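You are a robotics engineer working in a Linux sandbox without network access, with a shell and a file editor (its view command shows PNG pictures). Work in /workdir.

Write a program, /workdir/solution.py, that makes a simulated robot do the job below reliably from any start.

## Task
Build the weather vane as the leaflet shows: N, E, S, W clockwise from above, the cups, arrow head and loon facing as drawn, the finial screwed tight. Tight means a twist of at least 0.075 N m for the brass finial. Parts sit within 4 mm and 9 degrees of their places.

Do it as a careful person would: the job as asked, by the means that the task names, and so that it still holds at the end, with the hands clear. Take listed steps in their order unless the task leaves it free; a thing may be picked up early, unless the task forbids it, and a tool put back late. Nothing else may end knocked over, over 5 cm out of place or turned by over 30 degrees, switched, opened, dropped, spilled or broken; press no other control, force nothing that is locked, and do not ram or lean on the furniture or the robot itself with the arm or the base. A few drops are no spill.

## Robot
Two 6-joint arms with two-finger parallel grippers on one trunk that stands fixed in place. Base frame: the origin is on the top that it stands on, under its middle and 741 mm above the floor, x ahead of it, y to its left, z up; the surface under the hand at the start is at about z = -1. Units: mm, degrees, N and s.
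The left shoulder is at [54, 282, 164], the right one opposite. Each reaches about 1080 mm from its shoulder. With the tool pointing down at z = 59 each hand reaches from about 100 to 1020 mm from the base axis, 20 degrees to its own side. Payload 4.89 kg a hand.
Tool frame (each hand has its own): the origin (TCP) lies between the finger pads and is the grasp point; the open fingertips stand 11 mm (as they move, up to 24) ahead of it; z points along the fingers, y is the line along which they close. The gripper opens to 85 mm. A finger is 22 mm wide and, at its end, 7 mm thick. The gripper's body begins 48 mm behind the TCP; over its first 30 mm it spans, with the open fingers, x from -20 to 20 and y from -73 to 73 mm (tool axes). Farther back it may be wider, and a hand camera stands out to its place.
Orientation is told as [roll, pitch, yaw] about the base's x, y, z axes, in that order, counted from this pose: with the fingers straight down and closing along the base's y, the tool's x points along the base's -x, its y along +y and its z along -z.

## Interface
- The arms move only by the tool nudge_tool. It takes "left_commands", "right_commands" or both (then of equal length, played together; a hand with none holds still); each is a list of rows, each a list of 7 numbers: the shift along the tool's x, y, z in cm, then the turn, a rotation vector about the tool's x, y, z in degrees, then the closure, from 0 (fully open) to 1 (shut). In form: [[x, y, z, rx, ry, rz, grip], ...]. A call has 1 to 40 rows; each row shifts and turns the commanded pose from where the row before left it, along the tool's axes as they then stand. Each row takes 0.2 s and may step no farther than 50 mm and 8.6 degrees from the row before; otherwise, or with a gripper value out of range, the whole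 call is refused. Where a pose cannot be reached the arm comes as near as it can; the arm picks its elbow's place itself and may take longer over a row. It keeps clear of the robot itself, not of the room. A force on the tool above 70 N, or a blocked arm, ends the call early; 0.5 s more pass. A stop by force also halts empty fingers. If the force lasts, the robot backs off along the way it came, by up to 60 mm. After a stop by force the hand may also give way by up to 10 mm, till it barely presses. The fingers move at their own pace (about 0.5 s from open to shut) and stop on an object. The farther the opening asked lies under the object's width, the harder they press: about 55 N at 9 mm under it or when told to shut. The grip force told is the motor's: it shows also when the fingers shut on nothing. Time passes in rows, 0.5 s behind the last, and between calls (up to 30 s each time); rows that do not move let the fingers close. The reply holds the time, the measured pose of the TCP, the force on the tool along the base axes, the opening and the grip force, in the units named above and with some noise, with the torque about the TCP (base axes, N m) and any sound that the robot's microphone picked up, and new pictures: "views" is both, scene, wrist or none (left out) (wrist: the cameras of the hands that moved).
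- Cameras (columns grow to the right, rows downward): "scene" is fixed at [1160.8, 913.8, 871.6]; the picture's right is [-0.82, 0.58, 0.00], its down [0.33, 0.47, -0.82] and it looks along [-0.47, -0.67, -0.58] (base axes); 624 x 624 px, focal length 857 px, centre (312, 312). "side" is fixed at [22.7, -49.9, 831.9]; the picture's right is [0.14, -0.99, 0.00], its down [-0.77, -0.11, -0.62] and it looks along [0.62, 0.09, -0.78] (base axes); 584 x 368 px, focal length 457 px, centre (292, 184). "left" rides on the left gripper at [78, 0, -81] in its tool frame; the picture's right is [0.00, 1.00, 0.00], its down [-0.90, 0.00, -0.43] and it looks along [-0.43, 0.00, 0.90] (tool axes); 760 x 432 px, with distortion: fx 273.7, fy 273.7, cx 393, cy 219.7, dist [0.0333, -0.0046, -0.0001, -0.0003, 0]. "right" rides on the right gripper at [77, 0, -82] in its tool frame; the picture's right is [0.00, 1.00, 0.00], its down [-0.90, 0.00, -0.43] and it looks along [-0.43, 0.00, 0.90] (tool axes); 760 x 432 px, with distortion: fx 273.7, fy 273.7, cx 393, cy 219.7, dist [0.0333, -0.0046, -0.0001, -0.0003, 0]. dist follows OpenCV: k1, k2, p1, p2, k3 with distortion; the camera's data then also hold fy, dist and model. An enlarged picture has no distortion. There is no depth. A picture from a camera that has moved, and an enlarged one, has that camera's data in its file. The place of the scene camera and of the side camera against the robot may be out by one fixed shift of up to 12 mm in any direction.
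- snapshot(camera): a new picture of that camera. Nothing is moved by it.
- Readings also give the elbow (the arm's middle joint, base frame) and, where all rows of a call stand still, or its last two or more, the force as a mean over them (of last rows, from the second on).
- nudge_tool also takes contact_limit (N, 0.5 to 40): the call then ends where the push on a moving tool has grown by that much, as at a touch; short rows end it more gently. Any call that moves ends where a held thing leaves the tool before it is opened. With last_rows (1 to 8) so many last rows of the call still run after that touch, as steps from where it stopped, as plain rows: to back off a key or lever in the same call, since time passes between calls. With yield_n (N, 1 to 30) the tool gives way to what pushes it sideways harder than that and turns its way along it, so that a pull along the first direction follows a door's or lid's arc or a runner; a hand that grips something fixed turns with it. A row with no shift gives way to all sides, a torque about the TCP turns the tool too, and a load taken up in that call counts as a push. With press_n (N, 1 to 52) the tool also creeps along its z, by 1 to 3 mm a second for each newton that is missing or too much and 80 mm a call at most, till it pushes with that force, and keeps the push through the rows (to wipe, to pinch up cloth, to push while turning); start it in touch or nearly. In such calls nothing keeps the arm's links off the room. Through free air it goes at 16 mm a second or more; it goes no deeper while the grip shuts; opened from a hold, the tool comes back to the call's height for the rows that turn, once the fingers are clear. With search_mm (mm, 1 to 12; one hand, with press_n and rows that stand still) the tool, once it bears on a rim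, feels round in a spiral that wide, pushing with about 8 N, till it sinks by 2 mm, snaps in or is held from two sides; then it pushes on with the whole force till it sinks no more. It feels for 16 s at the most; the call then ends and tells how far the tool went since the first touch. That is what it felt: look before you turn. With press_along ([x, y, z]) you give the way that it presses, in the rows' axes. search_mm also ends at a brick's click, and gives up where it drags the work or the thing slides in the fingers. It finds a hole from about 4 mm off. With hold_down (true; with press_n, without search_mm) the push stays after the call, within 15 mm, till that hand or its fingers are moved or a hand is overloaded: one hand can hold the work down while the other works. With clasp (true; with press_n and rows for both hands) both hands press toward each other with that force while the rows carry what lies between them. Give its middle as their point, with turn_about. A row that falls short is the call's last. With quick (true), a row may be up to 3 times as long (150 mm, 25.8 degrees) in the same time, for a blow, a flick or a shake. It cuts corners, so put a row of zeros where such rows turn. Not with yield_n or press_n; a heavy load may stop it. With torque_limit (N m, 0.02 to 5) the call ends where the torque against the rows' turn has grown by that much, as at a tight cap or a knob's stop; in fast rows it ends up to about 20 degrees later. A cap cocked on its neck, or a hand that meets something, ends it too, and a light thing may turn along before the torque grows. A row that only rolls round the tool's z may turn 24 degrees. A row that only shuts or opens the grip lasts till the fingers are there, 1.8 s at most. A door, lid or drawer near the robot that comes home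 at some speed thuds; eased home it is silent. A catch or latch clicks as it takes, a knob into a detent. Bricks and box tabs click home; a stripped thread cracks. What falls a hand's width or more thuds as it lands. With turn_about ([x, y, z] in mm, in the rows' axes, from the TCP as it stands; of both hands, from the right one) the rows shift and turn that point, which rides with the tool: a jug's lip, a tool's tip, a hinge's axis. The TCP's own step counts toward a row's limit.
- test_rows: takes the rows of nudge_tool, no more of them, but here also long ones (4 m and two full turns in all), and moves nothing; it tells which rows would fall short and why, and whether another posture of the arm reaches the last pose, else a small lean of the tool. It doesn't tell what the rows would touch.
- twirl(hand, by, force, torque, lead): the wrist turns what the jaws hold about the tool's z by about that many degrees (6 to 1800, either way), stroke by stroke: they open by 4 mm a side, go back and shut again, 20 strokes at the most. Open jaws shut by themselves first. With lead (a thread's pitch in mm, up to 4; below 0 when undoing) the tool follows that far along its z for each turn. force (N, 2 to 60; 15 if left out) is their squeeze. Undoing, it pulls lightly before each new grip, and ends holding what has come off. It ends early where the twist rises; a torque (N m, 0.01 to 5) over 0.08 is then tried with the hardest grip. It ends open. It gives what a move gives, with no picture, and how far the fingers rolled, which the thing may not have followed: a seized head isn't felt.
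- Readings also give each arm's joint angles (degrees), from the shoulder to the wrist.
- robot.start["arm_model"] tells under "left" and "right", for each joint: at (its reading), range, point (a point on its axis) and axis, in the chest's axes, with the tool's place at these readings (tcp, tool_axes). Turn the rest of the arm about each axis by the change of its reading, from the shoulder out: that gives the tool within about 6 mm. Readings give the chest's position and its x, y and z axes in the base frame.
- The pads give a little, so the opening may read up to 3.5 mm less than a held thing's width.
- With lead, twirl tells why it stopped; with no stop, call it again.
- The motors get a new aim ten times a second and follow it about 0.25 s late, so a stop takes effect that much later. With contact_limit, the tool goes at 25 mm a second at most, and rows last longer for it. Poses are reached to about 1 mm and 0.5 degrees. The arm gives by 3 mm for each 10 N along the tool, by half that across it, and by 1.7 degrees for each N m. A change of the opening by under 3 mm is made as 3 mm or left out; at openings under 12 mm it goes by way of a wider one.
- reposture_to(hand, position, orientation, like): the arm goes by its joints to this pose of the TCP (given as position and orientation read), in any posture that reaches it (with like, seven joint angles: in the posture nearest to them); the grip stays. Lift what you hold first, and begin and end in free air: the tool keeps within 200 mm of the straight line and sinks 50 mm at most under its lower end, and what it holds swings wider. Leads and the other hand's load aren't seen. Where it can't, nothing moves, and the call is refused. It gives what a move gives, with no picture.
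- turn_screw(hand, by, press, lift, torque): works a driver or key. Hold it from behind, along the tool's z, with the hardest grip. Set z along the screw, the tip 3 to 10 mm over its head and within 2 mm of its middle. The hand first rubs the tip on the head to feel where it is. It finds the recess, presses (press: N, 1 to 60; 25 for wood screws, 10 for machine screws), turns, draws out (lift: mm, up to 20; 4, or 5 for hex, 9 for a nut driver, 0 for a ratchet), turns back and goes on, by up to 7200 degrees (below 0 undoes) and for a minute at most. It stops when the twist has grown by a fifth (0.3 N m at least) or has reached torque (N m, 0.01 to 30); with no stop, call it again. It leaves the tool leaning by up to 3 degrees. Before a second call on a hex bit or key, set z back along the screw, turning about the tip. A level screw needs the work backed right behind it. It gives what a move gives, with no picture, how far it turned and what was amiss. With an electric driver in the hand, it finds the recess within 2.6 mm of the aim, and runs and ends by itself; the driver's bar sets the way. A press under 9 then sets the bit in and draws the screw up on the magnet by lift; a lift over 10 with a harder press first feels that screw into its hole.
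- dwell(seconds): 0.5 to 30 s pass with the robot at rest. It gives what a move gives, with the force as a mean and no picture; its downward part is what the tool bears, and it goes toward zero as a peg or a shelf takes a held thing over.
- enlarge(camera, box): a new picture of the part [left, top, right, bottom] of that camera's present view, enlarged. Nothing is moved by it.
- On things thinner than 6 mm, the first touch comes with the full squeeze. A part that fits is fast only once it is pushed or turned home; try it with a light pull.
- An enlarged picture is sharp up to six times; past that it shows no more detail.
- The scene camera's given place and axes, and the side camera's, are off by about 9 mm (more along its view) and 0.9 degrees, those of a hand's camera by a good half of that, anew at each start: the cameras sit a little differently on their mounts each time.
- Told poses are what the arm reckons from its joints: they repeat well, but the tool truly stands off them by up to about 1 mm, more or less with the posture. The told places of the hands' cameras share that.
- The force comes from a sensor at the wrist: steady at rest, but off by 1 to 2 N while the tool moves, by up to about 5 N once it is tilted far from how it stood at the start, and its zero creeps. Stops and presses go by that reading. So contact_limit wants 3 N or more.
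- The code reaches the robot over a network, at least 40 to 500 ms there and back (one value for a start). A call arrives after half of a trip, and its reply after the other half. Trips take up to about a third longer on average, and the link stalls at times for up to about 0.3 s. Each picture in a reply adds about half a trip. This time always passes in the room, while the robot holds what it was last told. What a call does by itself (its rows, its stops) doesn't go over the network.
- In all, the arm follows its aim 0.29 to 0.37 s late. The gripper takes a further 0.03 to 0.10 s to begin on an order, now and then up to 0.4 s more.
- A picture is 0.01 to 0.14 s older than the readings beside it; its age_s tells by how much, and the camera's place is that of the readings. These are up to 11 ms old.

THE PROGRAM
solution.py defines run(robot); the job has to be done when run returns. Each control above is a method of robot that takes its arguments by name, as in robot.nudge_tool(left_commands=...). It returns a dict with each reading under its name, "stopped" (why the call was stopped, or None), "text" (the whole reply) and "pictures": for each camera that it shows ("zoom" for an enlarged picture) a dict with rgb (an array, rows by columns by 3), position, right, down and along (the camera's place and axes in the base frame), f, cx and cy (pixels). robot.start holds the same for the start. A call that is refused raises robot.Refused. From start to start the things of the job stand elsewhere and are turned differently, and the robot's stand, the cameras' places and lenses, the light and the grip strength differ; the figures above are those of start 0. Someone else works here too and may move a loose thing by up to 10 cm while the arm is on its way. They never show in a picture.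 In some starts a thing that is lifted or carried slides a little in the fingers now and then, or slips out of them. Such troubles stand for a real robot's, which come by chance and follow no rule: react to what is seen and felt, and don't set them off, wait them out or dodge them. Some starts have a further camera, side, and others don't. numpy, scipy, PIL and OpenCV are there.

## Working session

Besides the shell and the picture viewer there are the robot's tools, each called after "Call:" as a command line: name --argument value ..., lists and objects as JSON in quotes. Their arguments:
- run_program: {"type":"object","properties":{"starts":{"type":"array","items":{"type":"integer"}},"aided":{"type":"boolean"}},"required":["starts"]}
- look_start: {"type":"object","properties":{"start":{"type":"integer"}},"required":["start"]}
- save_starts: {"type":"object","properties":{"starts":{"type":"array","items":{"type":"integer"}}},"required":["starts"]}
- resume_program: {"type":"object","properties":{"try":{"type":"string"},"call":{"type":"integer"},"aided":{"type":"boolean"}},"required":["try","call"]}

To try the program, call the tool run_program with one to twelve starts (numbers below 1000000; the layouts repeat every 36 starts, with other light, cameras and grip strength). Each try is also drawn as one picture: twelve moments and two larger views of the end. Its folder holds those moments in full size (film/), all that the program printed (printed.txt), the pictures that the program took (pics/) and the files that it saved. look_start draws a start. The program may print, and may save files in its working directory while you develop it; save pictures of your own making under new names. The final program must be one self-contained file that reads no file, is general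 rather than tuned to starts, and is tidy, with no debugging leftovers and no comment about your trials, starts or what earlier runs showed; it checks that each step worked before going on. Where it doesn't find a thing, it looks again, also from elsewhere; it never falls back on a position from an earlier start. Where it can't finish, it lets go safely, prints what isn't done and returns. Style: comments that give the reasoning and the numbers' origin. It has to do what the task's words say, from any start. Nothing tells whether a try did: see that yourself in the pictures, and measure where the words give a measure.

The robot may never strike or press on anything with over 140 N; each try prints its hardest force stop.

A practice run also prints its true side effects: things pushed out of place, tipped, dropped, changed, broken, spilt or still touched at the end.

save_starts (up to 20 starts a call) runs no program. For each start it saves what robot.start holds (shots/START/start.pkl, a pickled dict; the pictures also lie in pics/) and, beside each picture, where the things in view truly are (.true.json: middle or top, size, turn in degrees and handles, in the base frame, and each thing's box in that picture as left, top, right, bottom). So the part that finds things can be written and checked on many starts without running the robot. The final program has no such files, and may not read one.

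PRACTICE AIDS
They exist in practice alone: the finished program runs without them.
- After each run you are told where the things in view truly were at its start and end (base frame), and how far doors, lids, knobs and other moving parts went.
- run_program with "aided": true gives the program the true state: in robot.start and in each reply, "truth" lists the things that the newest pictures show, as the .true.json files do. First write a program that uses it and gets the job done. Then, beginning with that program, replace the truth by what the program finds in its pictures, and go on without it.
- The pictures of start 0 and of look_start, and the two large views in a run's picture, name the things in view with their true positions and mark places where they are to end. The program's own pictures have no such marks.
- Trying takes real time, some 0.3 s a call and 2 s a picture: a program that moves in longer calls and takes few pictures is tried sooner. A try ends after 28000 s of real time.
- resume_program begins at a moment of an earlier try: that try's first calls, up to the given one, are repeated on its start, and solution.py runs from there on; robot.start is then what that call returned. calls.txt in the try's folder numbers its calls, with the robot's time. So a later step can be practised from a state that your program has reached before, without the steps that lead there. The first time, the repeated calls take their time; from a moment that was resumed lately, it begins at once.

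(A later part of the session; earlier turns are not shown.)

```bash
cd /workdir && cat src/f_job.py
```

```text
# ------------------------------------------------------------------------------------------------
# Finding things
# ------------------------------------------------------------------------------------------------

SURE = 0.65  # a right pose has three quarters of its edges or more in the picture, a wrong one about half
CLEAR = 0.78  # where many poses are tried, the best of the wrong ones come to 0.7
# How far a pose may be off, as three shifts (mm) and three turns (degrees)
ON_LEVEL = (3, 3, 0.1, 0.02, 0.02, 6)
ANY_WAY = (3, 3, 3, 6, 6, 6)
ON_MAST = (0.7, 0.7, 0.7, 3, 3, 6)  # arms have play: they turn, and tip towards their heavier side
IN_SEAT = (2, 2, 0.3, 2, 2, 5)
ALL_ROUND = (0, 40, -40, 80, -80, 120, -120, 160, -160)


def grid(frame, x, y, step):
    """Points in a frame's level plane; x and y are (from, to)."""
    return carry(frame, [(a, b, 0) for a in np.arange(*x, step) for b in np.arange(*y, step)])


def round_about(point, reach, step):
    return grid(pose(point), (-reach, reach + 1), (-reach, reach + 1), step)


def placed(things):
    return [(thing.shape, thing.place) for thing in things]


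class Bench:
    """The two arms, and what they know of the table."""

    def __init__(self, robot):
        self.robot = robot
        self.arms = self.right, self.left = Arm(robot, "right"), Arm(robot, "left")
        self.scene = Camera(robot, "scene", slack=1.2)  # it sees where a tool truly is: up to 1 mm off the told place
        self.worker = self.right  # the arm that the leaflet has made room for
        # Till the foot is measured: a middling size of the kit, and a board ahead on the robot's level.
        self.scale, self.board = 0.96, pose((500, 0, BOARD)) @ spin(90)
        self.foot = Thing("foot", Shape(foot_solids(), scale=self.scale, step=2), fold=4)
        self.leaflet = Thing("leaflet", Shape(leaflet_solids(), step=6))
        self.leaflet_home = None
        self.parts = []

    def things(self, without=()):
        stands = [part.stand for part in self.parts if part.stand]
        return [thing for thing in (self.foot, self.leaflet, *self.parts, *stands)
                if thing.place is not None and thing not in without]

    @cached_property
    def mast(self):
        return Shape(self.foot.shape.solids[1:])

    def known(self):
        """All that a lost part can't be, as (shape, pose) pairs. It may well lie on the foot's plate."""
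        return [(self.mast, self.foot.place), *placed(self.things([self.foot]))]

    def other(self, arm):
        return self.left if arm is self.right else self.right

    @cached_property
    def rim(self):
        return Thing("rim", Shape(rim_solids(), scale=self.scale, step=4), self.board)

    def is_off_board(self, point):
        local, corners = carry(inverse(self.board), point), self.rim.shape.corners
        return ((local < corners.min(0)) | (local > corners.max(0)))[:2].any()

    def room(self, arm, without=(), at=None):
        """At a point beside the board the hand may go lower, down to the table."""
        is_low = at is not None and self.is_off_board(at)
        return Room(arm, self.other(arm), self.things(without) + ([self.rim] if is_low else []),
                    self.board[2, 3] - BOARD * is_low)

    # Moving about. One arm works at a time, while the other is parked.

    def parking(self, arm):
        """High up and drawn in, with the shoulder swung back from the leaflet."""
        return shifted(tool_axes(0), (140, 235 if arm is self.left else -235, 700))

    def park(self, arm):
        if distance(arm.tool, self.parking(arm))[0] > 10:
            self.drive(arm, self.room(arm).route(self.parking(arm)))

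    def drive(self, arm, path):
        if path is None:
            raise Mishap(f"the {arm.name} arm has no clear way")
        arm.go(*path, speed=150 if arm.load else 240)

    def travel(self, arm, goal):
        self.park(self.other(arm))
        path = self.room(arm).route(goal)
        if path is None:
            self.park(arm)
            path = self.room(arm).route(goal)
        self.drive(arm, path)

    def travel_to_any(self, arms, goals):
        """Bring the first arm that can to the first of its goals(arm) with room. Tells which, or None."""
        for arm in arms:
            self.park(self.other(arm))
            room = self.room(arm)
            for goal in goals(arm):
                path = room.clearance(goal) >= 12 and room.route(goal)
                if path:
                    self.drive(arm, path)
                    return arm
        return None

    def nearest_first(self, point):
        """Each arm has its half of the board; the middle goes to the one that is at work."""
        if self.worker.load:
            return [self.worker]
        border = 100 if self.worker is self.right else -100
        return self.arms if carry(inverse(self.board), point)[0] < border else self.arms[::-1]

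    def face(self, point, radius, aways, leans, yaws=ALL_ROUND, suits=lambda arm, tool: True):
        """Point a hand's camera at what lies within the radius round a point. Tells which arm's, or None."""
        def goals(arm):
            for away, lean, yaw in product(aways, leans, yaws):
                # The camera leans by 25 degrees towards the fingers, which begin 5 degrees further on.
                tool = arm.viewpoint(point, yaw, lean, away, np.clip(30 - np.degrees(radius / away), 15, 25) - lean)
                if suits(arm, tool):
                    yield tool

        return self.travel_to_any(self.nearest_first(point), goals)

    # Looking at a thing whose place is roughly known

    def screens(self, arm, thing, tool=None):
        """What may hide a thing from this arm's camera: the fingers, their load, the things near the ray."""
        tool = arm.tool if tool is None else tool
        ray = np.linspace((tool @ arm.mount)[:3, 3], thing.middle, 30)
        near = [other for other in self.things([thing])
                if cdist(ray, [other.middle]).min() < other.shape.radius + thing.shape.radius]
        load = [(arm.load.part.shape, tool @ arm.load.held)] if arm.load else []
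        return [(fingers_shape(round(arm.gap)), tool), *load, *placed(near)]

    def shown(self, arm, thing, tool):
        """The share of a thing's outline that the camera would see with the tool at this pose."""
        return Outline(View(arm.lens), thing.shape, thing.place, self.screens(arm, thing, tool),
                       tool @ arm.mount, most=150).shown

    def sight(self, arm, thing, margin=8):
        return arm.look(thing.corners, margin), self.screens(arm, thing)

    def sights(self, thing, margin=8):
        """Go round a thing, and give a sight of it from each side from which enough of it shows.

        The sides are 40 degrees apart; where the arms have no room for that, 20 will do.
        """
        def suits(arm, tool):
            ray = (tool @ arm.mount)[:3, 3] - thing.middle
            return (all(angle_between(ray, other) > apart for other in rays)
                    and self.shown(arm, thing, tool) > (0.3 if thing is self.foot else 0.6))

        away, rays = 170 + 1.5 * thing.shape.radius, []
        for apart in (40, 20):
            while arm := self.face(thing.middle, thing.shape.radius + margin, (away, away + 90), (35, 50, 20, 60),
                                   suits=suits):
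                rays.append((arm.tool @ arm.mount)[:3, 3] - thing.middle)
                yield self.sight(arm, thing, margin)

    def track(self, arm, thing, spread, reach, leeway=None, guesses=()):
        """See where a piece of the vane is now, with all that it carries. Tells whether it was seen.

        It is sought near its last place and near the guesses; with a leeway (mm), also that far
        away and turned any way.
        """
        here = [self.sight(arm, thing)] if self.shown(arm, thing, arm.tool) > 0.25 else []
        for view, screens in islice(chain(here, self.sights(thing, margin=8 + (leeway or 0))), 4):
            place, score = confirm((view, screens), thing.shape, [thing.place, *guesses], spread, narrowing(reach))
            if score < SURE and leeway is not None:
                turns = [spin(yaw_of(thing.place) + yaw / thing.fold) for yaw in range(-180, 180, 3 * thing.fold)]
                found = candidates(view, thing.shape, turns, round_about(thing.place[:3, 3], leeway, 4), tolerance=4)
                place, score = best_fit([(view, screens)], thing.shape, [place for _, place in found], spread,
                                        narrowing(reach))
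            log("  track", thing.name, score, *(() if place is None else (inverse(thing.place) @ place, view, thing.shape, place)))  # dev
            if score >= SURE:
                self.relocate(thing, place)
                return True
        return False

    def relocate(self, thing, place):
        for part in self.parts:
            if part.seated and thing in (part.carrier, part.carrier.carrier):
                part.place = place @ inverse(thing.place) @ part.place
        thing.place = place

    def see_vane(self, arm, *things):
        """The foot is loose, and the arms turn on the mast."""
        for thing in dict.fromkeys(things):
            if not self.track(arm, thing, *((ON_LEVEL, 4, 120) if thing is self.foot else (ON_MAST, 8, 0))):
                raise Mishap(f"the {thing.name} is not to be seen")

    # The leaflet, the foot and the cameras

    def find_leaflet(self):
        """Look back at it from high up. It stands close before the shoulders, so it is sought first."""
        shape, table = self.leaflet.shape, pose((0, 0, self.board[2, 3] - BOARD))
        for (y, yaw), (arm, side) in product(((100, 0), (-20, -15), (180, 15)), zip(self.arms, (-1, 1))):
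            if not self.travel_to_any([arm], lambda _: [shifted(tool_axes(side * yaw, 38), (380, side * y, 480))]):
                continue
            view = arm.look(box((90, 380), (-420, 420), (0, 200)))
            turns = [spin(yaw) for yaw in range(60, 121, 2)]
            found = candidates(view, shape, turns, grid(table, (170, 420), (-300, 320), 6), tolerance=8, most=6)
            spread = (15, 15, 0.2, 0.1, 0.1, 3) if self.foot.place is not None else (15, 15, 5, 1, 0.7, 3)
            place, score = best_fit([(view, [arm.fingers])], shape,
                                    [place for _, place in found], spread, (15, 10, 6, 4, 2))
            log("leaflet", score, place, view, shape)  # dev
            if score > SURE:
                self.leaflet.place = place
                return
        raise Mishap("the leaflet is not to be seen")

    def find_foot(self):
        """Look over the table from high up, where nothing on it can be in the way."""
        arm, shape = self.right, self.foot.shape
        for x, y in ((0, 0), (-200, 0), (0, -130), (200, 0)):
            area = self.board @ pose((x, y, 0))
            if not self.travel_to_any([arm], lambda _: [arm.viewpoint(area[:3, 3], yaw, 15, 500) for yaw in ALL_ROUND]):
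                continue
            view = arm.look(carry(area, box(520, 340, 0)))
            spots = grid(area, (-220, 220), (-130, 130), 4)
            for _, place in candidates(view, shape, turns_of(shape, np.eye(4), 4, 4), spots, tolerance=4):
                place, _ = refine([(view, ())], shape, place, (8, 8, 8, 0.5, 0.5, 6), narrowing(6, 2))
                close = arm.look(carry(place, shape.corners))
                # The camera isn't calibrated yet, so this fit is left free to tilt and rise.
                if refine([(close, ())], shape, place, (9, 9, 25, 1.5, 1.5, 3), narrowing(6, 0.5))[1] > SURE:
                    # Of the plate's four sides, the one towards the robot and the leaflet is north.
                    self.foot.place = pose(place[:3, 3]) @ spin(90 + wrap(yaw_of(place) - 90, 90))
                    return
        raise Mishap("the foot is not to be seen")

    def calibrate(self, arm):
        """See the bare foot from five sides: only the camera's true mounting fits all the views.

        The first arm to do so also measures the foot's place and the kit's size.
        """
        first = arm is self.right
        middle = carry(self.foot.place, (0, 0, 100))
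        shape, sights = Shape(foot_solids(), step=2), []
        for yaw, lean, tilt in ((0, 10, 0), (90, 25, 0), (120, 45, -25), (-60, 25, 0), (-90, 8, 50)):
            if not self.travel_to_any([arm], lambda _: [
                    arm.viewpoint(middle, (yaw + turn) * (1 if first else -1), lean, away, tilt)
                    for away in (330, 400) for turn in (0, 25, -25, 50, -50, 75, -75, 100, -100)]):
                continue
            view = arm.look(self.foot.corners, margin=12)

            def poses(numbers, view=view):
                place = pose(numbers[:3]) @ spin(numbers[3]) @ np.diag([*[numbers[4]] * 3, 1])
                return place, view.told @ pose(numbers[5:8], numbers[8:])

            sights.append((view, shape, [arm.fingers], poses))
        start = [*self.foot.place[:3, 3], yaw_of(self.foot.place), self.scale, *[0] * 6]
        spread = [*((10, 10, 10, 2, 0.04) if first else (0.3, 0.3, 0.3, 0.2, 0.001)), 6, 6, 9, 0.6, 0.6, 0.6]
        numbers = adjust(sights, start, spread, (12, 10, 8, 6, 4, 3, 2, 1.5, 1, 0.7, 0.5))
        scores = []
        for view, _, screens, poses in sights:
            place, view.camera = poses(numbers)
            scores.append(agreement(view, shape, place, screens))
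        log("cal", np.round(scores, 2), numbers.round(3).tolist())  # dev
        if len(scores) < 4 or min(scores) < SURE - 0.1:
            raise Mishap(f"the {arm.name} camera's views of the foot don't agree")
        arm.mounting_error = pose(numbers[5:8], numbers[8:])
        if first:
            self.scale = numbers[4]
            self.board = self.foot.place = pose(numbers[:3]) @ spin(numbers[3])
            self.foot.shape = Shape(foot_solids(), scale=self.scale, step=2)

    def calibrate_scene(self):
        """The foot, now that its place is known, tells how the room's camera really stands."""
        for arm in self.arms:
            self.park(arm)
        view, foot = self.scene.look(self.foot.corners, margin=50), self.foot
        across = shifted(view.camera, (foot.place - view.camera)[:3, 3])
        found = candidates(view, foot.shape, [spin(yaw_of(foot.place))], grid(across, (-60, 61), (-60, 61), 2))
        frame = shifted(view.camera, foot.middle - view.camera[:3, 3])
        seen, score = best_fit([(view, ())], foot.shape, [place for _, place in found], (5, 5, 15, 1, 1, 1),
                               narrowing(4), frame)
        log("scene", score, inverse(foot.place) @ seen, view, foot.shape, seen)  # dev
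        if score > SURE:
            self.scene.mounting_error = inverse(view.told) @ foot.place @ inverse(seen) @ view.told
        else:
            self.scene = None

    def move_leaflet(self, goal):
        """Carry it by its top edge, just off the table: dragged, it would dig its corner in."""
        arm, leaflet = self.right, self.leaflet
        grasp = LEAN @ pose((0, 1, CARD - 4)) @ STRAIGHT_DOWN
        back, lift = pose((0, 0, -48)), pose((0, 0, 12))
        for _ in range(4):
            if distance(leaflet.place, goal)[0] < 12:
                return
            self.travel(arm, leaflet.place @ grasp @ back)
            arm.open_to(40)
            if not arm.follow([leaflet.place @ grasp], contact_limit=5):
                arm.open_to(0)
                level = arm.tool[2, 3]
                if not arm.follow([lift @ arm.tool], speed=40):
                    arm.follow([lift @ goal @ grasp], contact_limit=8)
                log("card", arm.gap, arm.force)  # dev
                arm.follow([shifted(arm.tool, (0, 0, level - arm.tool[2, 3]))], speed=10, contact_limit=5)
                arm.open_to(40)
                leaflet.place = arm.tool @ inverse(grasp)
            arm.go(arm.tool @ back)
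            arm.open_to(FULL_GAP)
            self.find_leaflet()
        if distance(leaflet.place, goal)[0] > 30:
            raise Mishap("the leaflet can't be moved")

    def make_room(self, arm):
        """Move the leaflet sideways if this arm's shoulder would brush it over its half of the board."""
        side, other = (1 if arm is self.left else -1), self.other(arm)
        spots = [(390, 110, 20), (390, -170, 20), (150, 110, 0), (0, -170, 20), (-90, -90, 100), (-90, 90, 100)]
        postures = [(arm, shifted(tool_axes(0), carry(self.board, (side * x, y, z)))) for x, y, z in spots]
        solved = [(a, a.chain.solve(tool)) for a, tool in postures + [(other, self.parking(other))]]
        limbs = np.vstack([a.chain.limbs(angles) for a, angles in solved if angles is not None])
        skin = cKDTree(self.leaflet.shape.skin)
        places = [self.leaflet.place] + [self.leaflet_home @ pose((x, 0, 0))
                                         for x in sorted(range(-250, 251, 10), key=abs)]
        gaps = np.array([(skin.query(carry(inverse(place), limbs[:, :3]))[0] - limbs[:, 3]).min()
                         for place in places])
        if gaps[0] < min(25, gaps.max() - 10):
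            log("room", arm.name, gaps[0], gaps.max())  # dev
            self.move_leaflet(places[np.argmax(gaps > min(45, gaps.max() - 3))])
        self.park(other)
        self.worker = arm

    # The parts as they are laid out

    def survey(self):
        """Look over the board in six pictures, each for 300 x 200 mm."""
        tiles, fits, known = [], [], placed(self.things())
        for x, y in product((300, 0, -300), (-120, 80)):
            area = self.board @ pose((x, y, 0))
            arm = self.face(area[:3, 3], 130, [480], (25, 35, 45))
            if arm:
                tiles.append((arm.look(carry(area, box(400, 260, (0, 50)))), area, arm.fingers))
        dump("survey", [tile[:2] for tile in tiles], self.board, self.scale)  # dev
        # From this high the small brass parts look alike; they are left to the close views below.
        for part in {part.name: part for part in self.missing() if part.name not in (*"NESW", "ring", "finial")}.values():
            turns = turns_of(part.shape, part.laid_out, part.fold)
            found = [(score, view, place) for view, area, _ in tiles for score, place in
                     candidates(view, part.shape, turns, grid(area, (-150, 150), (-100, 100), 3), known, most=4)]
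            for _, view, place in sorted(found, key=lambda fit: -fit[0])[:6]:
                place, score = refine([(view, part.footing(place))], part.shape, place, ON_LEVEL, narrowing(3, 0.5))
                if score > CLEAR:
                    fits.append((score + part.shape.radius / 500, part.name, place))
        # A part may look like a bit of a larger one, so large and clear matches are taken first.
        for score, name, place in sorted(fits, key=lambda fit: -fit[0]):
            part = next((part for part in self.missing() if part.name == name), None)
            if part and self.is_vacant(part, place):
                part.stands_at(place)
                log("found", part.name, score - part.shape.radius / 500, inverse(self.board) @ place)  # dev
        for view, area, fingers in reversed(tiles):
            for spot in strangers(view, area, (165, 115), [fingers, *self.known()]):
                if self.missing():
                    self.identify(spot)

    def missing(self):
        return [part for part in self.parts if part.place is None]

    def from_above(self, without):
        """The other things' points as seen from above, for asking what is nearest."""
        return cKDTree(np.vstack([carry(other.place, other.shape.skin)[:, :2] 
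                                  for other in (self.rim, *self.things([without]))]))

    def is_vacant(self, part, place):
        return np.mean(self.from_above(part).query(carry(place, part.shape.skin)[:, :2])[0] < 2) < 0.1

    # Parts that have fallen, or been moved

    def find(self, part):
        """Look for it ever farther from where it was last seen, then once more from the other side."""
        near = (self.board if part.last_seen is None else part.last_seen)[:3, 3] * (1, 1, 0) + UP * self.board[2, 3]

        def by_distance(points):
            return sorted(points, key=lambda point: np.linalg.norm(point - near))

        def spots():
            if part.last_seen is not None and part.carrier.place is not None and part.is_over_target(part.last_seen):
                yield (part.target @ inverse(part.laid_out))[:3, 3]
            for turn in (0, 130):
                yield from by_distance(self.look_round(near, turn))
            if part.stand and part.stand.place is not None:
                yield part.stand.place[:3, 3]
            for turn, point in product((0, 130), by_distance(grid(self.board, (-360, 361), (-90, 151), 240))):
                yield from by_distance(self.look_round(point, turn))
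            yield from by_distance(carry(self.foot.place, square(80, 0)))  # black parts don't stand out on the plate

        tried = []
        for spot in spots():
            if all(np.linalg.norm(spot - other) > 20 for other in tried):
                tried.append(spot)
                self.identify(spot)
                if part.place is not None:
                    return
        part.was_sought = True

    def look_round(self, point, turn):
        """The spots within 160 mm of a point where something unknown lies."""
        area = shifted(self.board, point - self.board[:3, 3])
        arm = self.face(point, 160, (400, 480), (20, 35), [yaw + turn for yaw in ALL_ROUND])
        if not arm:
            return []
        view, fingers, doubtful = arm.look(carry(area, box(320, 320, (0, 40)))), arm.fingers, []
        # What falls may knock other things away. Those that this view leaves in doubt are seen from close by.
        for thing in self.things([self.leaflet, *(part for part in self.parts if part.seated)]):
            if np.linalg.norm((thing.middle - point)[:2]) < 160 and self.shown(arm, thing, arm.tool) > 0.6:
                if refine([(view, self.screens(arm, thing))], thing.shape, thing.place, ON_LEVEL)[1] < SURE:
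                    doubtful.append(thing)
        for thing in doubtful:
            if thing is self.foot:
                self.see_vane(arm, thing)
            elif not self.track(arm, thing, ON_LEVEL, 3):
                log("!! gone", thing.name)  # dev
                thing.place = None
        spots = strangers(view, area, (160, 160), [fingers, *self.known()])
        log("  seek", [carry(inverse(self.board), s)[:2].round() for s in spots], view)  # dev
        return spots

    def identify(self, spot):
        """Two close views tell whether one of the missing parts is at this spot, and just how it lies."""
        missing = {part.name: part for part in reversed(self.missing())}.values()
        something = Thing("something", Shape([box(30, 30, (8, 30))]), pose(spot))
        sights = list(islice(self.sights(something, margin=15 + max(part.shape.radius for part in missing)), 2))
        if len(sights) < 2:
            return
        # First as it is laid out; then as it rests on the level; then any way up, as it may lean on something.
        all_sides, fits = np.vstack([circle(np.cos(a), np.sin(a), 18) for a in np.radians(range(-90, 91, 20))]), []
        for rests in (lambda part: [part.laid_out], lambda part: part.rests, lambda part: part.lying(all_sides)):
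            fits += [(*self.lie_of(part, rests(part), spot, sights), part) for part in missing]
            place, score, part = max(fits, key=lambda fit: evidence(sights, fit[2].shape, *fit[:2]))
            for view, _ in sights * bool(score): log("  identify", part.name, [fit[1] for fit in fits], inverse(self.board) @ place, view, part.shape, place)  # dev
            if score > (0.9 if "ball" in part.name else CLEAR):  # a ball's outline fits whichever way up it is
                break
        if score > SURE + 0.06:
            part.stands_at(place)

    def lie_of(self, part, rests, spot, sights):
        """The part's best pose near a spot, and its agreement: one view gives a guess, the other its height."""
        others = placed(thing for thing in self.parts if thing.place is not None)
        spots, fits = round_about(spot, 15 + 0.8 * part.shape.radius, 2.5), [(None, 0.0)]
        turns = [turn for rest in rests for turn in turns_of(part.shape, rest, part.fold)]
        for (view, screens), (second, _) in (sights, sights[::-1]):
            for _, guess in candidates(view, part.shape, turns, spots, screens[:1] + others, 2, 8, 25):
                guess, _ = refine([(view, screens)], part.shape, guess, (3, 3, 0.1, 8, 8, 8), narrowing(3, 1))
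                ray = view.camera[:3, 3] - guess[:3, 3]
                heights = guess[:3, 3] + np.outer(np.arange(-8, 110, 1.5), ray / ray[2])
                for _, place in candidates(second, part.shape, [shifted(guess, -guess[:3, 3])], heights, most=1):
                    both = [(view, screens + part.footing(place)) for view, screens in sights]
                    place, score = refine(both, part.shape, place, ANY_WAY, narrowing(3))
                    if score > SURE - 0.1 and self.is_plausible(part, place, sights):
                        fits.append((place, score))
        return max(fits, key=lambda fit: evidence(sights, part.shape, *fit))

    def is_plausible(self, part, place, sights):
        """A part rests on something, isn't inside anything, and shows more than other things' edges."""
        if part.carrier.place is not None and part.is_over_target(place):
            return True
        skin = carry(place, part.shape.skin)
        depths = {thing: thing.shape.depth(carry(inverse(thing.place), skin)).max() for thing in self.things()}
        masks = [(view.covered([(part.shape, place)]), view.covered(self.known())) for view, _ in sights]
        lowest = skin[skin[:, 2].argmin()]
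        height = lowest[2] - self.board[2, 3] + BOARD * self.is_off_board(lowest)
        on_stand = any(abs(stand[2, 3] - self.board[2, 3]) < 2 for _, stand in part.footing(place))
        return (height > -2.5 and (height < 3 or on_stand or max(depths.values()) > -3)
                and all(depth < 2 or thing.name == "stand" for thing, depth in depths.items())
                and any((own > known).sum() > 0.35 * own.sum() for own, known in masks))
```

```bash
cd /workdir && cat src/g_build.py
```

```text
# ------------------------------------------------------------------------------------------------
# Building
# ------------------------------------------------------------------------------------------------

HOVER = 12.0  # a part waits this high over the mast's tip or a socket's mouth
DROP = 5.0  # where the fingers have no room, a part that is well in may fall the last bit
PUSH = 40.0  # pushed farther, a part would turn and leave the fingertips
STROKE = 35  # the fingers may roll this far from square to the bar before they near the loon's beak
ASKEW = 6.0  # degrees: the 9 allowed, less three times the error of a measurement
PATIENCE = 1000  # seconds after which a step isn't tried again; one try takes 60, with a search 300
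TIGHT = 0.125  # N m: the 0.075 asked for, and five times the error of a mean reading


class Job(Bench):
    def persist(self, action, *arguments, tries=3):
        """Do something, and after a mishap try again."""
        began = max(arm.clock for arm in self.arms)
        for left in reversed(range(tries)):
            try:
                return action(*arguments)
            except Mishap as mishap:
                log("!!", str(mishap))  # dev
                snap(self, "_%d" % _calls[0])  # dev
                self.take_stock()
                if not left or self.worker.clock > began + PATIENCE:
                    raise
                print(f"Trying again, since {mishap}.")

    def take_stock(self):
        """Let things come to rest, feel whether the load is still there, and back off from a tight spot."""
        reply = self.robot.dwell(seconds=3)
        for arm in self.arms:
            arm.read(reply)
            if arm.load and not arm.feels_something():
                part = arm.load.part
                part.last_seen, arm.load = arm.tool @ arm.load.held, None
                log("!! lost at", inverse(self.board) @ part.last_seen)  # dev
                arm.open_to(arm.gap + 2 * PLAY)
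                if part.is_over_target(part.last_seen):
                    part.place = part.target
            if self.room(arm).clearance(arm.tool) < 2:
                arm.follow([shifted(arm.tool, (0, 0, 30))], contact_limit=5)

    def measure_foot(self):
        self.find_foot()
        self.calibrate(self.right)
        self.find_leaflet()
        self.calibrate(self.left)
        self.calibrate_scene()

    def prepare(self):
        for arm in self.arms:
            arm.go(shifted(arm.tool, (0, 0, 450 - arm.tool[2, 3])), self.parking(arm), speed=240)
        self.persist(self.find_leaflet)
        self.persist(self.measure_foot)
        self.leaflet_home = self.leaflet.place
        for design, (_, carrier, seat) in zip(designs(), steps()):
            carrier = next(thing for thing in (self.foot, *self.parts) if thing.name == carrier)
            self.parts.append(Part(design, self.scale, carrier, seat))
        self.persist(self.survey)

    # Taking a part, and setting it down

    def plan(self, arm, part, targets, depth):
        plan = choose_grasp(self.room(arm, [part], part.middle), part, part.place, targets, depth + HOVER)
        log("plan", part.name, arm.name, *(("tilts", tilt_of(plan.pick @ plan.grasp), tilt_of(plan.put @ plan.grasp), "cam", (plan.pick @ plan.grasp)[2, 0], "width", plan.width, "pinch", plan.pinch) if plan else ()))  # dev
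        return plan

    def straddle(self, part, plan):
        """Bring the open fingers down round a part, after a last look at it. Tells whether they got there."""
        arm, part.place = plan.arm, plan.pick
        if arm.gap > plan.width + 2 * PLAY:
            arm.open_to(plan.width + 2 * PLAY)
        self.travel(arm, shifted(plan.pick @ plan.grasp, (0, 0, RISE)))
        arm.open_to(plan.width + 2 * PLAY)
        sight = self.sight(arm, part)
        place, score = confirm(sight, part.shape, [part.place], ON_LEVEL)
        log("  close", score, inverse(part.place) @ place, sight[0], part.shape, place)  # dev
        if score < SURE:
            part.place = None
            raise Mishap(f"the {part.name} is no longer where it was")
        part.place = part.last_seen = place
        tool = place @ plan.grasp
        arm.follow([shifted(tool, (0, 0, RISE - 10)), tool], contact_limit=5)
        if distance(arm.tool, tool)[0] > 3:
            return False
        arm.settle(tool)
        return True

    def take(self, part, plan):
        arm, is_down = plan.arm, self.straddle(part, plan)
        place, part.place = part.place, None
        if is_down:
            arm.open_to(plan.width - 9)  # the full squeeze
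        log("  shut", arm.gap, plan.width, inverse(place @ plan.grasp) @ arm.tool, arm.force)  # dev
        if not (is_down and arm.feels_something() and arm.gap < plan.width + 3):
            arm.open_to(plan.width + 2 * PLAY)
            arm.go(shifted(place @ plan.grasp, (0, 0, RISE)), speed=50)
            raise Mishap(f"the fingers missed the {part.name}")
        arm.load = Load(part, inverse(arm.tool) @ place, plan.pinch)
        arm.go(shifted(arm.tool, (0, 0, 30)), speed=40)

    @staticmethod
    def draw_off(arm):
        """A load that is on the mast, or in its socket, has to go straight up before it goes anywhere else."""
        part, place = arm.load.part, arm.tool @ arm.load.held
        way = (part.target - place)[2, 3] + part.depth + HOVER
        if part.is_over_target(place) and way > 2:
            arm.go(shifted(arm.tool, way * UP), contact_limit=12)

    def see_load(self, arm):
        """Measure how the part sits in the fingers. Tells whether it could be made out.

        It slides in the plane of the pads, which the hand's own camera sees edge on, so the room's
        camera looks too. It counts as having slid only where that fits the pictures clearly better.
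        """
        load = arm.load
        shape, frame, place = load.part.shape, arm.tool @ pose(load.pinch), arm.tool @ load.held
        sights = [(arm.look(carry(place, shape.corners), margin=12), [arm.fingers])]
        place, score = refine(sights, shape, place, (0.3, 1, 0.3, 0.3, 0.3, 1), frame=frame)
        log("  held", score, inverse(arm.tool) @ place @ inverse(load.held), arm.gap, sights[0][0], shape, place)  # dev
        if self.scene:
            view = self.scene.look(carry(place, shape.corners), margin=20)
            screens = [(hand_shape(round(arm.gap)), arm.tool), *placed(self.things([self.leaflet]))]
            if Outline(view, shape, place, screens).shown > 0.25:
                sights.append((view, screens))
            log("  side", Outline(view, shape, place, screens).shown, agreement(view, shape, place, screens), view, shape, arm.tool, place)  # dev
        best = np.mean([agreement(view, shape, place, screens) for view, screens in sights])
        # Most likely it has sunk; less so, tipped between the pads; least, done both by much.
        sunk = [pose(mm * way) for mm in (0, 6, 12, 18) for way in (UP, -frame[2, :3])]
        tipped = [pose(turn=turn * Y_AXIS) for turn in (0, 12, -12, 24, -24)]
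        both = [pose((x, 0, z)) @ turn for x, z, turn in product((0, 8, -8), (0, 8, -8), tipped)]
        for moves, turning in ((sunk, 0), (tipped[:3], 8), (both, 8)):
            if moves is both and score > SURE + 0.05:
                break
            starts = [frame @ move @ inverse(frame) @ place for move in moves]
            slid, better = best_fit(sights, shape, starts, (4, 1, 4, 1.5, turning, 3), narrowing(6), frame)
            log("  free", best, better, inverse(frame) @ slid @ inverse(load.held) @ pose(load.pinch), *(("!! slid", sights[0][0], shape, slid) if better > best + 0.1 / len(sights) else ()))  # dev
            from_hand = agreement(sights[0][0], shape, slid, sights[0][1])
            if better > best + 0.1 / len(sights) and from_hand > score - 0.02:
                place, score, best = slid, from_hand, better
        if score > SURE - 0.05:
            load.held = inverse(arm.tool) @ place
        return score > SURE - 0.05

    def lower(self, arm, target, depth):
        """Let the load down from over the target till it bears. Tells how far short (mm) it stays."""
        seat = target @ inverse(arm.load.held)
        entry = shifted(seat, (0, 0, depth + 4))
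        arm.go(shifted(seat, (0, 0, depth + HOVER)), entry, speed=50)
        arm.settle(entry)
        # Slowly where it enters and where it comes to bear: a stop takes a third of a second.
        stops = [np.inf]
        for height, speed, force in ((max(depth - 6, 5), 6, 6), (5, 25, 9), (-1.5, 6, 6)):
            while (arm.tool - seat)[2, 3] > height + 2:
                goal = shifted(arm.tool, (0, 0, (seat - arm.tool)[2, 3] + height))
                stopped = arm.follow([goal], speed, contact_limit=force)
                log("  down", height, inverse(target) @ arm.tool @ arm.load.held, arm.force, arm.gap)  # dev
                if not stopped:
                    break
                # Rubbing on the mast stops it too, but not twice at the same height.
                stops.append((arm.tool - seat)[2, 3])
                if stops[-1] < 2 or stops[-1] > stops[-2] - 2 or not arm.feels_something():
                    return stops[-1]
        return (arm.tool - seat)[2, 3]

    def let_go(self, arm, rise):
        part = arm.load.part
        part.place = part.last_seen = arm.tool @ arm.load.held
        arm.load = None
        arm.open_to(arm.gap + 2 * PLAY)
        self.withdraw(arm, max(rise, RISE))

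    @staticmethod
    def withdraw(arm, rise):
        back = arm.tool @ pose((0, 0, -12))
        arm.go(back, shifted(back, (0, 0, 15)), speed=50)
        arm.go(shifted(back, (0, 0, rise)), speed=120)

    def set_down(self, arm, place):
        """Put the load on the table, or back into its holder."""
        part = arm.load.part
        self.draw_off(arm)
        self.travel(arm, shifted(place @ inverse(arm.load.held), (0, 0, PEG + HOVER + 8)))
        self.see_load(arm)
        self.lower(arm, place, PEG)
        self.let_go(arm, 0)
        part.place = None  # it may have settled otherwise

    def openness(self, part, spots):
        """How far each spot is from the other things and from the board's edge; off the board, below zero."""
        gaps = self.from_above(part).query(spots[:, :2])[0]
        return np.where([self.is_off_board(spot) for spot in spots], -gaps, gaps)

    def push(self, arm, part):
        """Where the fingers find no room round a part, their shut tips push it towards the open. Tells if they could."""
        centre, level = carry(part.place, part.shape.skin.mean(0)), part.corners[:, 2].min()
        ways, fingers = circle(PUSH, 0, 24), fingers_shape(0)
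        arm.open_to(0)
        room, others = self.room(arm, (), centre), self.room(arm, [part], centre)
        room.level = others.level = room.level - 3  # so that the part and the tips count as clear of the table
        needed = min(others.round_shape(part.shape, part.place), 3) - 1
        for way in ways[np.argsort(-self.openness(part, centre + ways))]:
            if any(others.round_shape(part.shape, shifted(part.place, way * k / 8)) < needed for k in range(1, 9)):
                continue
            for tilt, yaw in product((0, 30, 45, 60), range(90, 450, 30)):
                tool = tool_axes(np.degrees(np.arctan2(way[1], way[0])) + yaw, tilt)
                lowest = carry(tool, fingers.corners)[:, 2].min()
                tool[:3, 3] = *(centre - tool[:3, 2] * fingertip(0))[:2], level + 2 - lowest
                behind = (shifted(tool, -away * unit(way)) for away in np.arange(10, part.shape.radius + 25, 2))
                start = next((tool for tool in behind if room.round_shape(fingers, tool) > 3), None)
                if (start is not None and all(room.clearance(shifted(start, z * UP)) > 3 for z in (0, 15, 30, RISE))
                        and all(others.clearance(shifted(start, way * k / 4)) > 3 for k in range(1, 5))):
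                    log("push", part.name, carry(inverse(self.board), centre + way)[:2], tilt, yaw)  # dev
                    self.travel(arm, shifted(start, RISE * UP))
                    part.place, part.last_seen = None, shifted(part.place, way)
                    if not arm.follow([start], contact_limit=5):
                        arm.follow([shifted(start, way)], speed=15, contact_limit=6)
                        arm.go(start, speed=50)
                    arm.go(shifted(start, RISE * UP))
                    return True
        return False

    def shift(self, arm, part):
        """Lay a part anew: on its stand, else in the open and so that it can be taken on. Tells if it could."""
        spots = grid(self.board, (-320, 321), (-130, 101), 20)
        spot = spots[np.argmax(self.openness(part, spots) - np.linalg.norm(spots - part.middle, axis=1) / 8)]
        goals, stands = [(part.lookalikes(shifted(part.target, DROP * UP)), PEG)], []
        if part.stand and part.stand.place is not None:
            stands.append([shifted(part.stand.place, DROP * UP * bool(part.fold)) @ spin(yaw) @ part.laid_out
                           for yaw in range(0, 360, 90)])
            goals.insert(0, (stands[0], PEG))
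        room = self.room(arm, [part])

        def leads_on(place):
            return part.carrier is self.foot or any(
                choose_grasp(room, part, place, targets, depth + HOVER) for targets, depth in goals)

        def in_the_open():
            for rest in part.layings():
                places = [pose(spot) @ spin(yaw) @ rest for yaw in range(0, 360, 45)]
                if self.plan(arm, part, places, PEG):
                    yield from ([place] for place in places if leads_on(place))

        for targets in chain(stands, in_the_open()):
            plan = self.plan(arm, part, targets, PEG)
            if plan:
                self.take(part, plan)
                self.set_down(arm, plan.put)
                return True
        return False

    def take_for_target(self, arm, part):
        for drop in (part.thread, max(part.thread, DROP)):
            target = shifted(part.target, drop * UP)
            plan = self.plan(arm, part, part.lookalikes(target), part.depth - drop)
            if plan:
                turn = inverse(target) @ plan.put
                plan.grasp, plan.pick = turn @ plan.grasp, plan.pick @ inverse(turn)
                self.take(part, plan)
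                return True
        return False

    def fetch(self, part):
        """Take it so that it can be brought to its place; one that lies badly is moved or turned first."""
        for _ in range(4):
            for arm in self.nearest_first(part.middle):
                self.make_room(arm)
                if self.take_for_target(arm, part):
                    return
                if self.shift(arm, part) or self.push(arm, part):
                    break
            else:
                break
            self.find_lost(part)
        part.place = None
        raise Mishap(f"there is no way to bring the {part.name} to its place")

    # Putting a part on the vane

    def lookout(self, arm, hover, carrier):
        """A pose near the hovering one from which the camera sees past the load to foot and carrier."""
        room, options = self.room(arm), []
        back = unit(hover[:3, 0] * (-1, -1, 0))
        offsets = [away * back for away in (0, 40, 80, 120, 160, -60)] + [y * hover[:3, 1] for y in (50, -50, 90, -90)]
        for offset in (offset + up * UP for offset in offsets for up in (20, 60)):
            tool = shifted(hover, offset)
            if room.clearance(tool) > 14:
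                shown = min(self.shown(arm, self.foot, tool), 0.5) + min(self.shown(arm, carrier, tool), 0.6)
                options.append((shown - np.linalg.norm(offset) / 600, tool))
        return max(options, key=lambda option: option[0], default=(0, hover))[1]

    def put(self, arm):
        load, part = arm.load, arm.load.part

        def over(height):
            return shifted(part.target @ inverse(load.held), (0, 0, height))

        self.draw_off(arm)
        self.travel(arm, self.lookout(arm, over(part.depth + HOVER), part.carrier))
        self.see_vane(arm, self.foot, part.carrier)
        self.travel(arm, over(part.depth + HOVER + 8))
        if not arm.feels_something() or not self.see_load(arm):
            raise Mishap(f"the {part.name} isn't in the fingers as it was")
        room, hand = self.room(arm), hand_shape(round(arm.gap))
        blocked = [height + 1 for height in (*range(12), *np.arange(12, part.depth + HOVER, 8))
                   if room.round_shape(hand, over(height)) < 0.3 or room.round_arm(over(height)) < -8]
        drop = max(blocked, default=0)
        if drop > max(DROP, part.thread) + 2:
            raise Mishap(f"the {part.name} has slid too far in the fingers")
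        short = drop + self.lower(arm, shifted(part.target, (0, 0, drop)), part.depth - drop)
        if not arm.feels_something():
            raise Mishap(f"the {part.name} slipped out")
        if short > max(part.thread + 2.5, drop + 1.5, DROP):
            raise Mishap(f"the {part.name} caught {short:.0f} mm over its place")
        if part.thread:
            mast = pose(part.target[:3, 3])
            turned_on = [mast @ spin(-yaw) @ inverse(mast) @ arm.tool for yaw in range(0, STROKE + 1, 5)]
            hand = hand_shape(round(arm.gap + 2 * PLAY))
            arm.go(arm.tool, *takewhile(lambda tool: min(room.round_shape(hand, tool), room.round_arm(tool)) > 2,
                                        turned_on))
        self.let_go(arm, part.depth + HOVER)
        part.place = part.target

    def screw(self, arm, finial):
        """Turn the finial home in short strokes; twirl's long ones would sweep the loon round."""
        finial.place = shifted(finial.target, (0, 0, finial.depth))
        if not self.track(arm, finial, (0.7, 0.7, 5, 1, 1, 0), 6):
            finial.place = None
            raise Mishap("the finial isn't on the mast")
        width, bar = finial.pinches[0][2], next(part for part in self.parts if part.name == "bar")
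        # The pads end 3 mm over its seat, off the bar's hub; it slides down between them as it turns.
        ways = [pose(finial.target[:3, 3]) @ spin(yaw_of(bar.place) + yaw) @ pose((0, 0, fingertip(width) + 3))
                @ STRAIGHT_DOWN for yaw in (0, 180)]
        ways = [tool for tool in ways if all(arm.chain.solve(tool @ spin(yaw)) is not None
                                             for yaw in range(-STROKE, STROKE + 1, 5))]
        if not ways:
            raise Mishap("the wrist can't roll far enough over the finial")
        square_on = min(ways, key=lambda tool: distance(tool, arm.tool)[1])
        self.travel(arm, shifted(square_on, (0, 0, RISE)))
        arm.open_to(width + 8)
        arm.go(square_on, contact_limit=5)
        zero, squeeze = arm.mean_twist(), 3  # a light squeeze: the pads slip before the thread can strip
        for _ in range(55):  # its 9 mm of thread at 1.25 mm a turn take up to 37 strokes
            arm.go(square_on @ spin(-STROKE), speed=20)
            arm.open_to(width - squeeze)
            stopped = arm.send([spin(2 * STROKE / 10)] * 10, torque_limit=0.07)
            log("  stroke", inverse(square_on) @ arm.tool, arm.force, arm.twist, arm.gap)  # dev
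            is_there = arm.feels_something()
            twist = self.tighten(arm, square_on @ spin(STROKE), zero) if stopped and is_there else zero
            arm.open_to(width + 8)
            if stopped:
                zero = arm.mean_twist()  # the sensor's zero creeps
                log("  twist", twist, zero)  # dev
            twist -= zero
            if twist > TIGHT or not is_there:
                break
            if twist > 0.08:  # the pads have slipped
                squeeze = min(squeeze + 1, 9)
        arm.go(square_on, shifted(square_on, (0, 0, RISE)), speed=50)
        finial.place = finial.target
        if twist <= TIGHT:
            raise Mishap("the finial doesn't come tight")
        print(f"The finial is tight, at {twist:.2f} N m.")

    @staticmethod
    def tighten(arm, end, zero):
        """Turn on degree by degree, and tell the highest twist that lasted for three readings.

        A push of 5 N helps to keep the foot from turning along.
        """
        arm.send([pose((0, 0, 1))] * 2)
        twists = [zero] * 3
        while distance(arm.tool, end)[1] > 2 and len(twists) < 3 * STROKE and np.mean(twists[-3:]) < zero + TIGHT + 0.02:
            arm.send([spin(0.5 * (twists[-1] < zero + TIGHT + 0.03))] * 2)
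            twists.append(arm.twist)
            log("  step", arm.twist, arm.force)  # dev
            if len(twists) == 8 and np.mean(twists[-4:]) < zero + 0.05:  # it was only a rough spot in the thread
                break
        return np.convolve(twists, np.ones(3) / 3, "valid").max()

    def check_seat(self, arm, part):
        part.seated, expected = True, part.place  # seated, it goes along with the arm that carries it
        if part.carrier is not self.foot:
            self.see_vane(arm, part.carrier)
        has_arms = part.carrier is self.foot and part.fold
        if not self.track(arm, part, *((ON_MAST, 4, 0) if has_arms else (IN_SEAT, 2, None, [expected]))):
            part.place = None
        if part.place is None or not part.is_home(part.place):
            part.seated = False
            raise Mishap(f"the {part.name} isn't at its place")

    def straighten(self, part):
        """Lead an ornament round the mast, with the arm that carries it, till both are turned as drawn.

        The fingers stay just off its faces: a grip would jam it, and jerk the others out of their sockets.
        """
        arm, carrier, mast = self.worker, part.carrier, pose(self.foot.place[:3, 3])
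        swing = wrap(yaw_of(carrier.target) - yaw_of(carrier.place))
        twist = wrap(yaw_of(part.target) - yaw_of(part.place))
        if max(abs(swing), abs(twist), abs(swing + twist)) < ASKEW:
            return
        plan = self.plan(arm, part, [part.place], 0)
        log("!! askew", part.name, swing, twist)  # dev
        if not plan or plan.width != part.pinches[0][2]:
            return
        place, part.seated = part.place, False
        if self.straddle(part, plan):
            arm.open_to(plan.width + 1)
            untwisted = pose(place[:3, 3], twist * UP) @ pose(-place[:3, 3]) @ arm.tool
            arc = [mast @ spin(yaw) @ inverse(mast) for yaw in np.linspace(0, swing, 2 + int(abs(swing) / 4))]
            room = self.room(arm, [carrier, *(other for other in self.parts if other.carrier is carrier)])
            arc = arc[:1] + list(takewhile(lambda turn: room.clearance(turn @ untwisted) > 2, arc[1:]))
            arm.follow([turn @ untwisted for turn in arc], speed=8, contact_limit=5)
            self.relocate(carrier, arc[-1] @ carrier.place)
            arm.open_to(plan.width + 2 * PLAY)
        part.place = part.target
        self.withdraw(arm, RISE)
        self.check_seat(arm, part)

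    def fit(self, part):
        """Go on with a step from wherever it stands."""
        if self.worker.load and self.worker.load.tries >= 2:
            self.set_down(self.worker, part.last_seen)
        if not self.worker.load:
            self.find_lost(part)
            if not part.is_home(part.place):
                self.fetch(part)
        if self.worker.load:
            self.worker.load.tries += 1
            self.put(self.worker)
        if part.thread:
            self.screw(self.worker, part)
        self.check_seat(self.worker, part)
        if part.carrier is not self.foot:
            self.straighten(part)

    def find_lost(self, needed):
        """A part whose place isn't known may be in the hand's way, so each is sought, though only one is needed."""
        for part in (needed, *self.parts):
            if part.place is None and not part.was_sought:
                self.find(part)
        if needed.place is None:
            for part in self.parts:  # it may have been taken for another, so all the loose ones are sought anew
                if not part.seated:
                    part.place = None
            self.survey()
        if needed.place is None:
            needed.was_sought = False
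            raise Mishap(f"the {needed.name} is not to be seen")

    def inspect(self):
        """Look over what stands loose in the vane's sockets: fit() leaves alone what still sits well."""
        self.left.has_heard_thud = self.right.has_heard_thud = False
        for part in self.parts:
            if part.seated and part.carrier is not self.foot:
                self.persist(self.fit, part, tries=6)

    def tidy_up(self):
        if self.worker.load:
            self.set_down(self.worker, self.worker.load.part.last_seen)
        if self.leaflet_home is not None:
            self.move_leaflet(self.leaflet_home)
        for arm in self.arms:
            self.park(arm)

    def build(self):
        self.prepare()
        for part in self.parts:
            if part.seated: continue  # dev
            snap(self)  # dev
            self.persist(self.fit, part, tries=10)
            if part is self.parts[-1] or any(arm.has_heard_thud for arm in self.arms):
                self.inspect()
        if any(arm.has_heard_thud for arm in self.arms):
            self.inspect()

    def run(self):
        for stage in (self.build, lambda: self.persist(self.tidy_up)):
            try:
                stage()
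            except (Mishap, self.robot.Refused) as mishap:
                print(f"Stopped, since {mishap}.")
        undone = [part.name for part in self.parts if not part.seated] if self.parts else ["all parts"]
        print(f"Not fitted: {', '.join(undone)}." if undone else "The weather vane is built.")


def run(robot):
    Job(robot).run()
```

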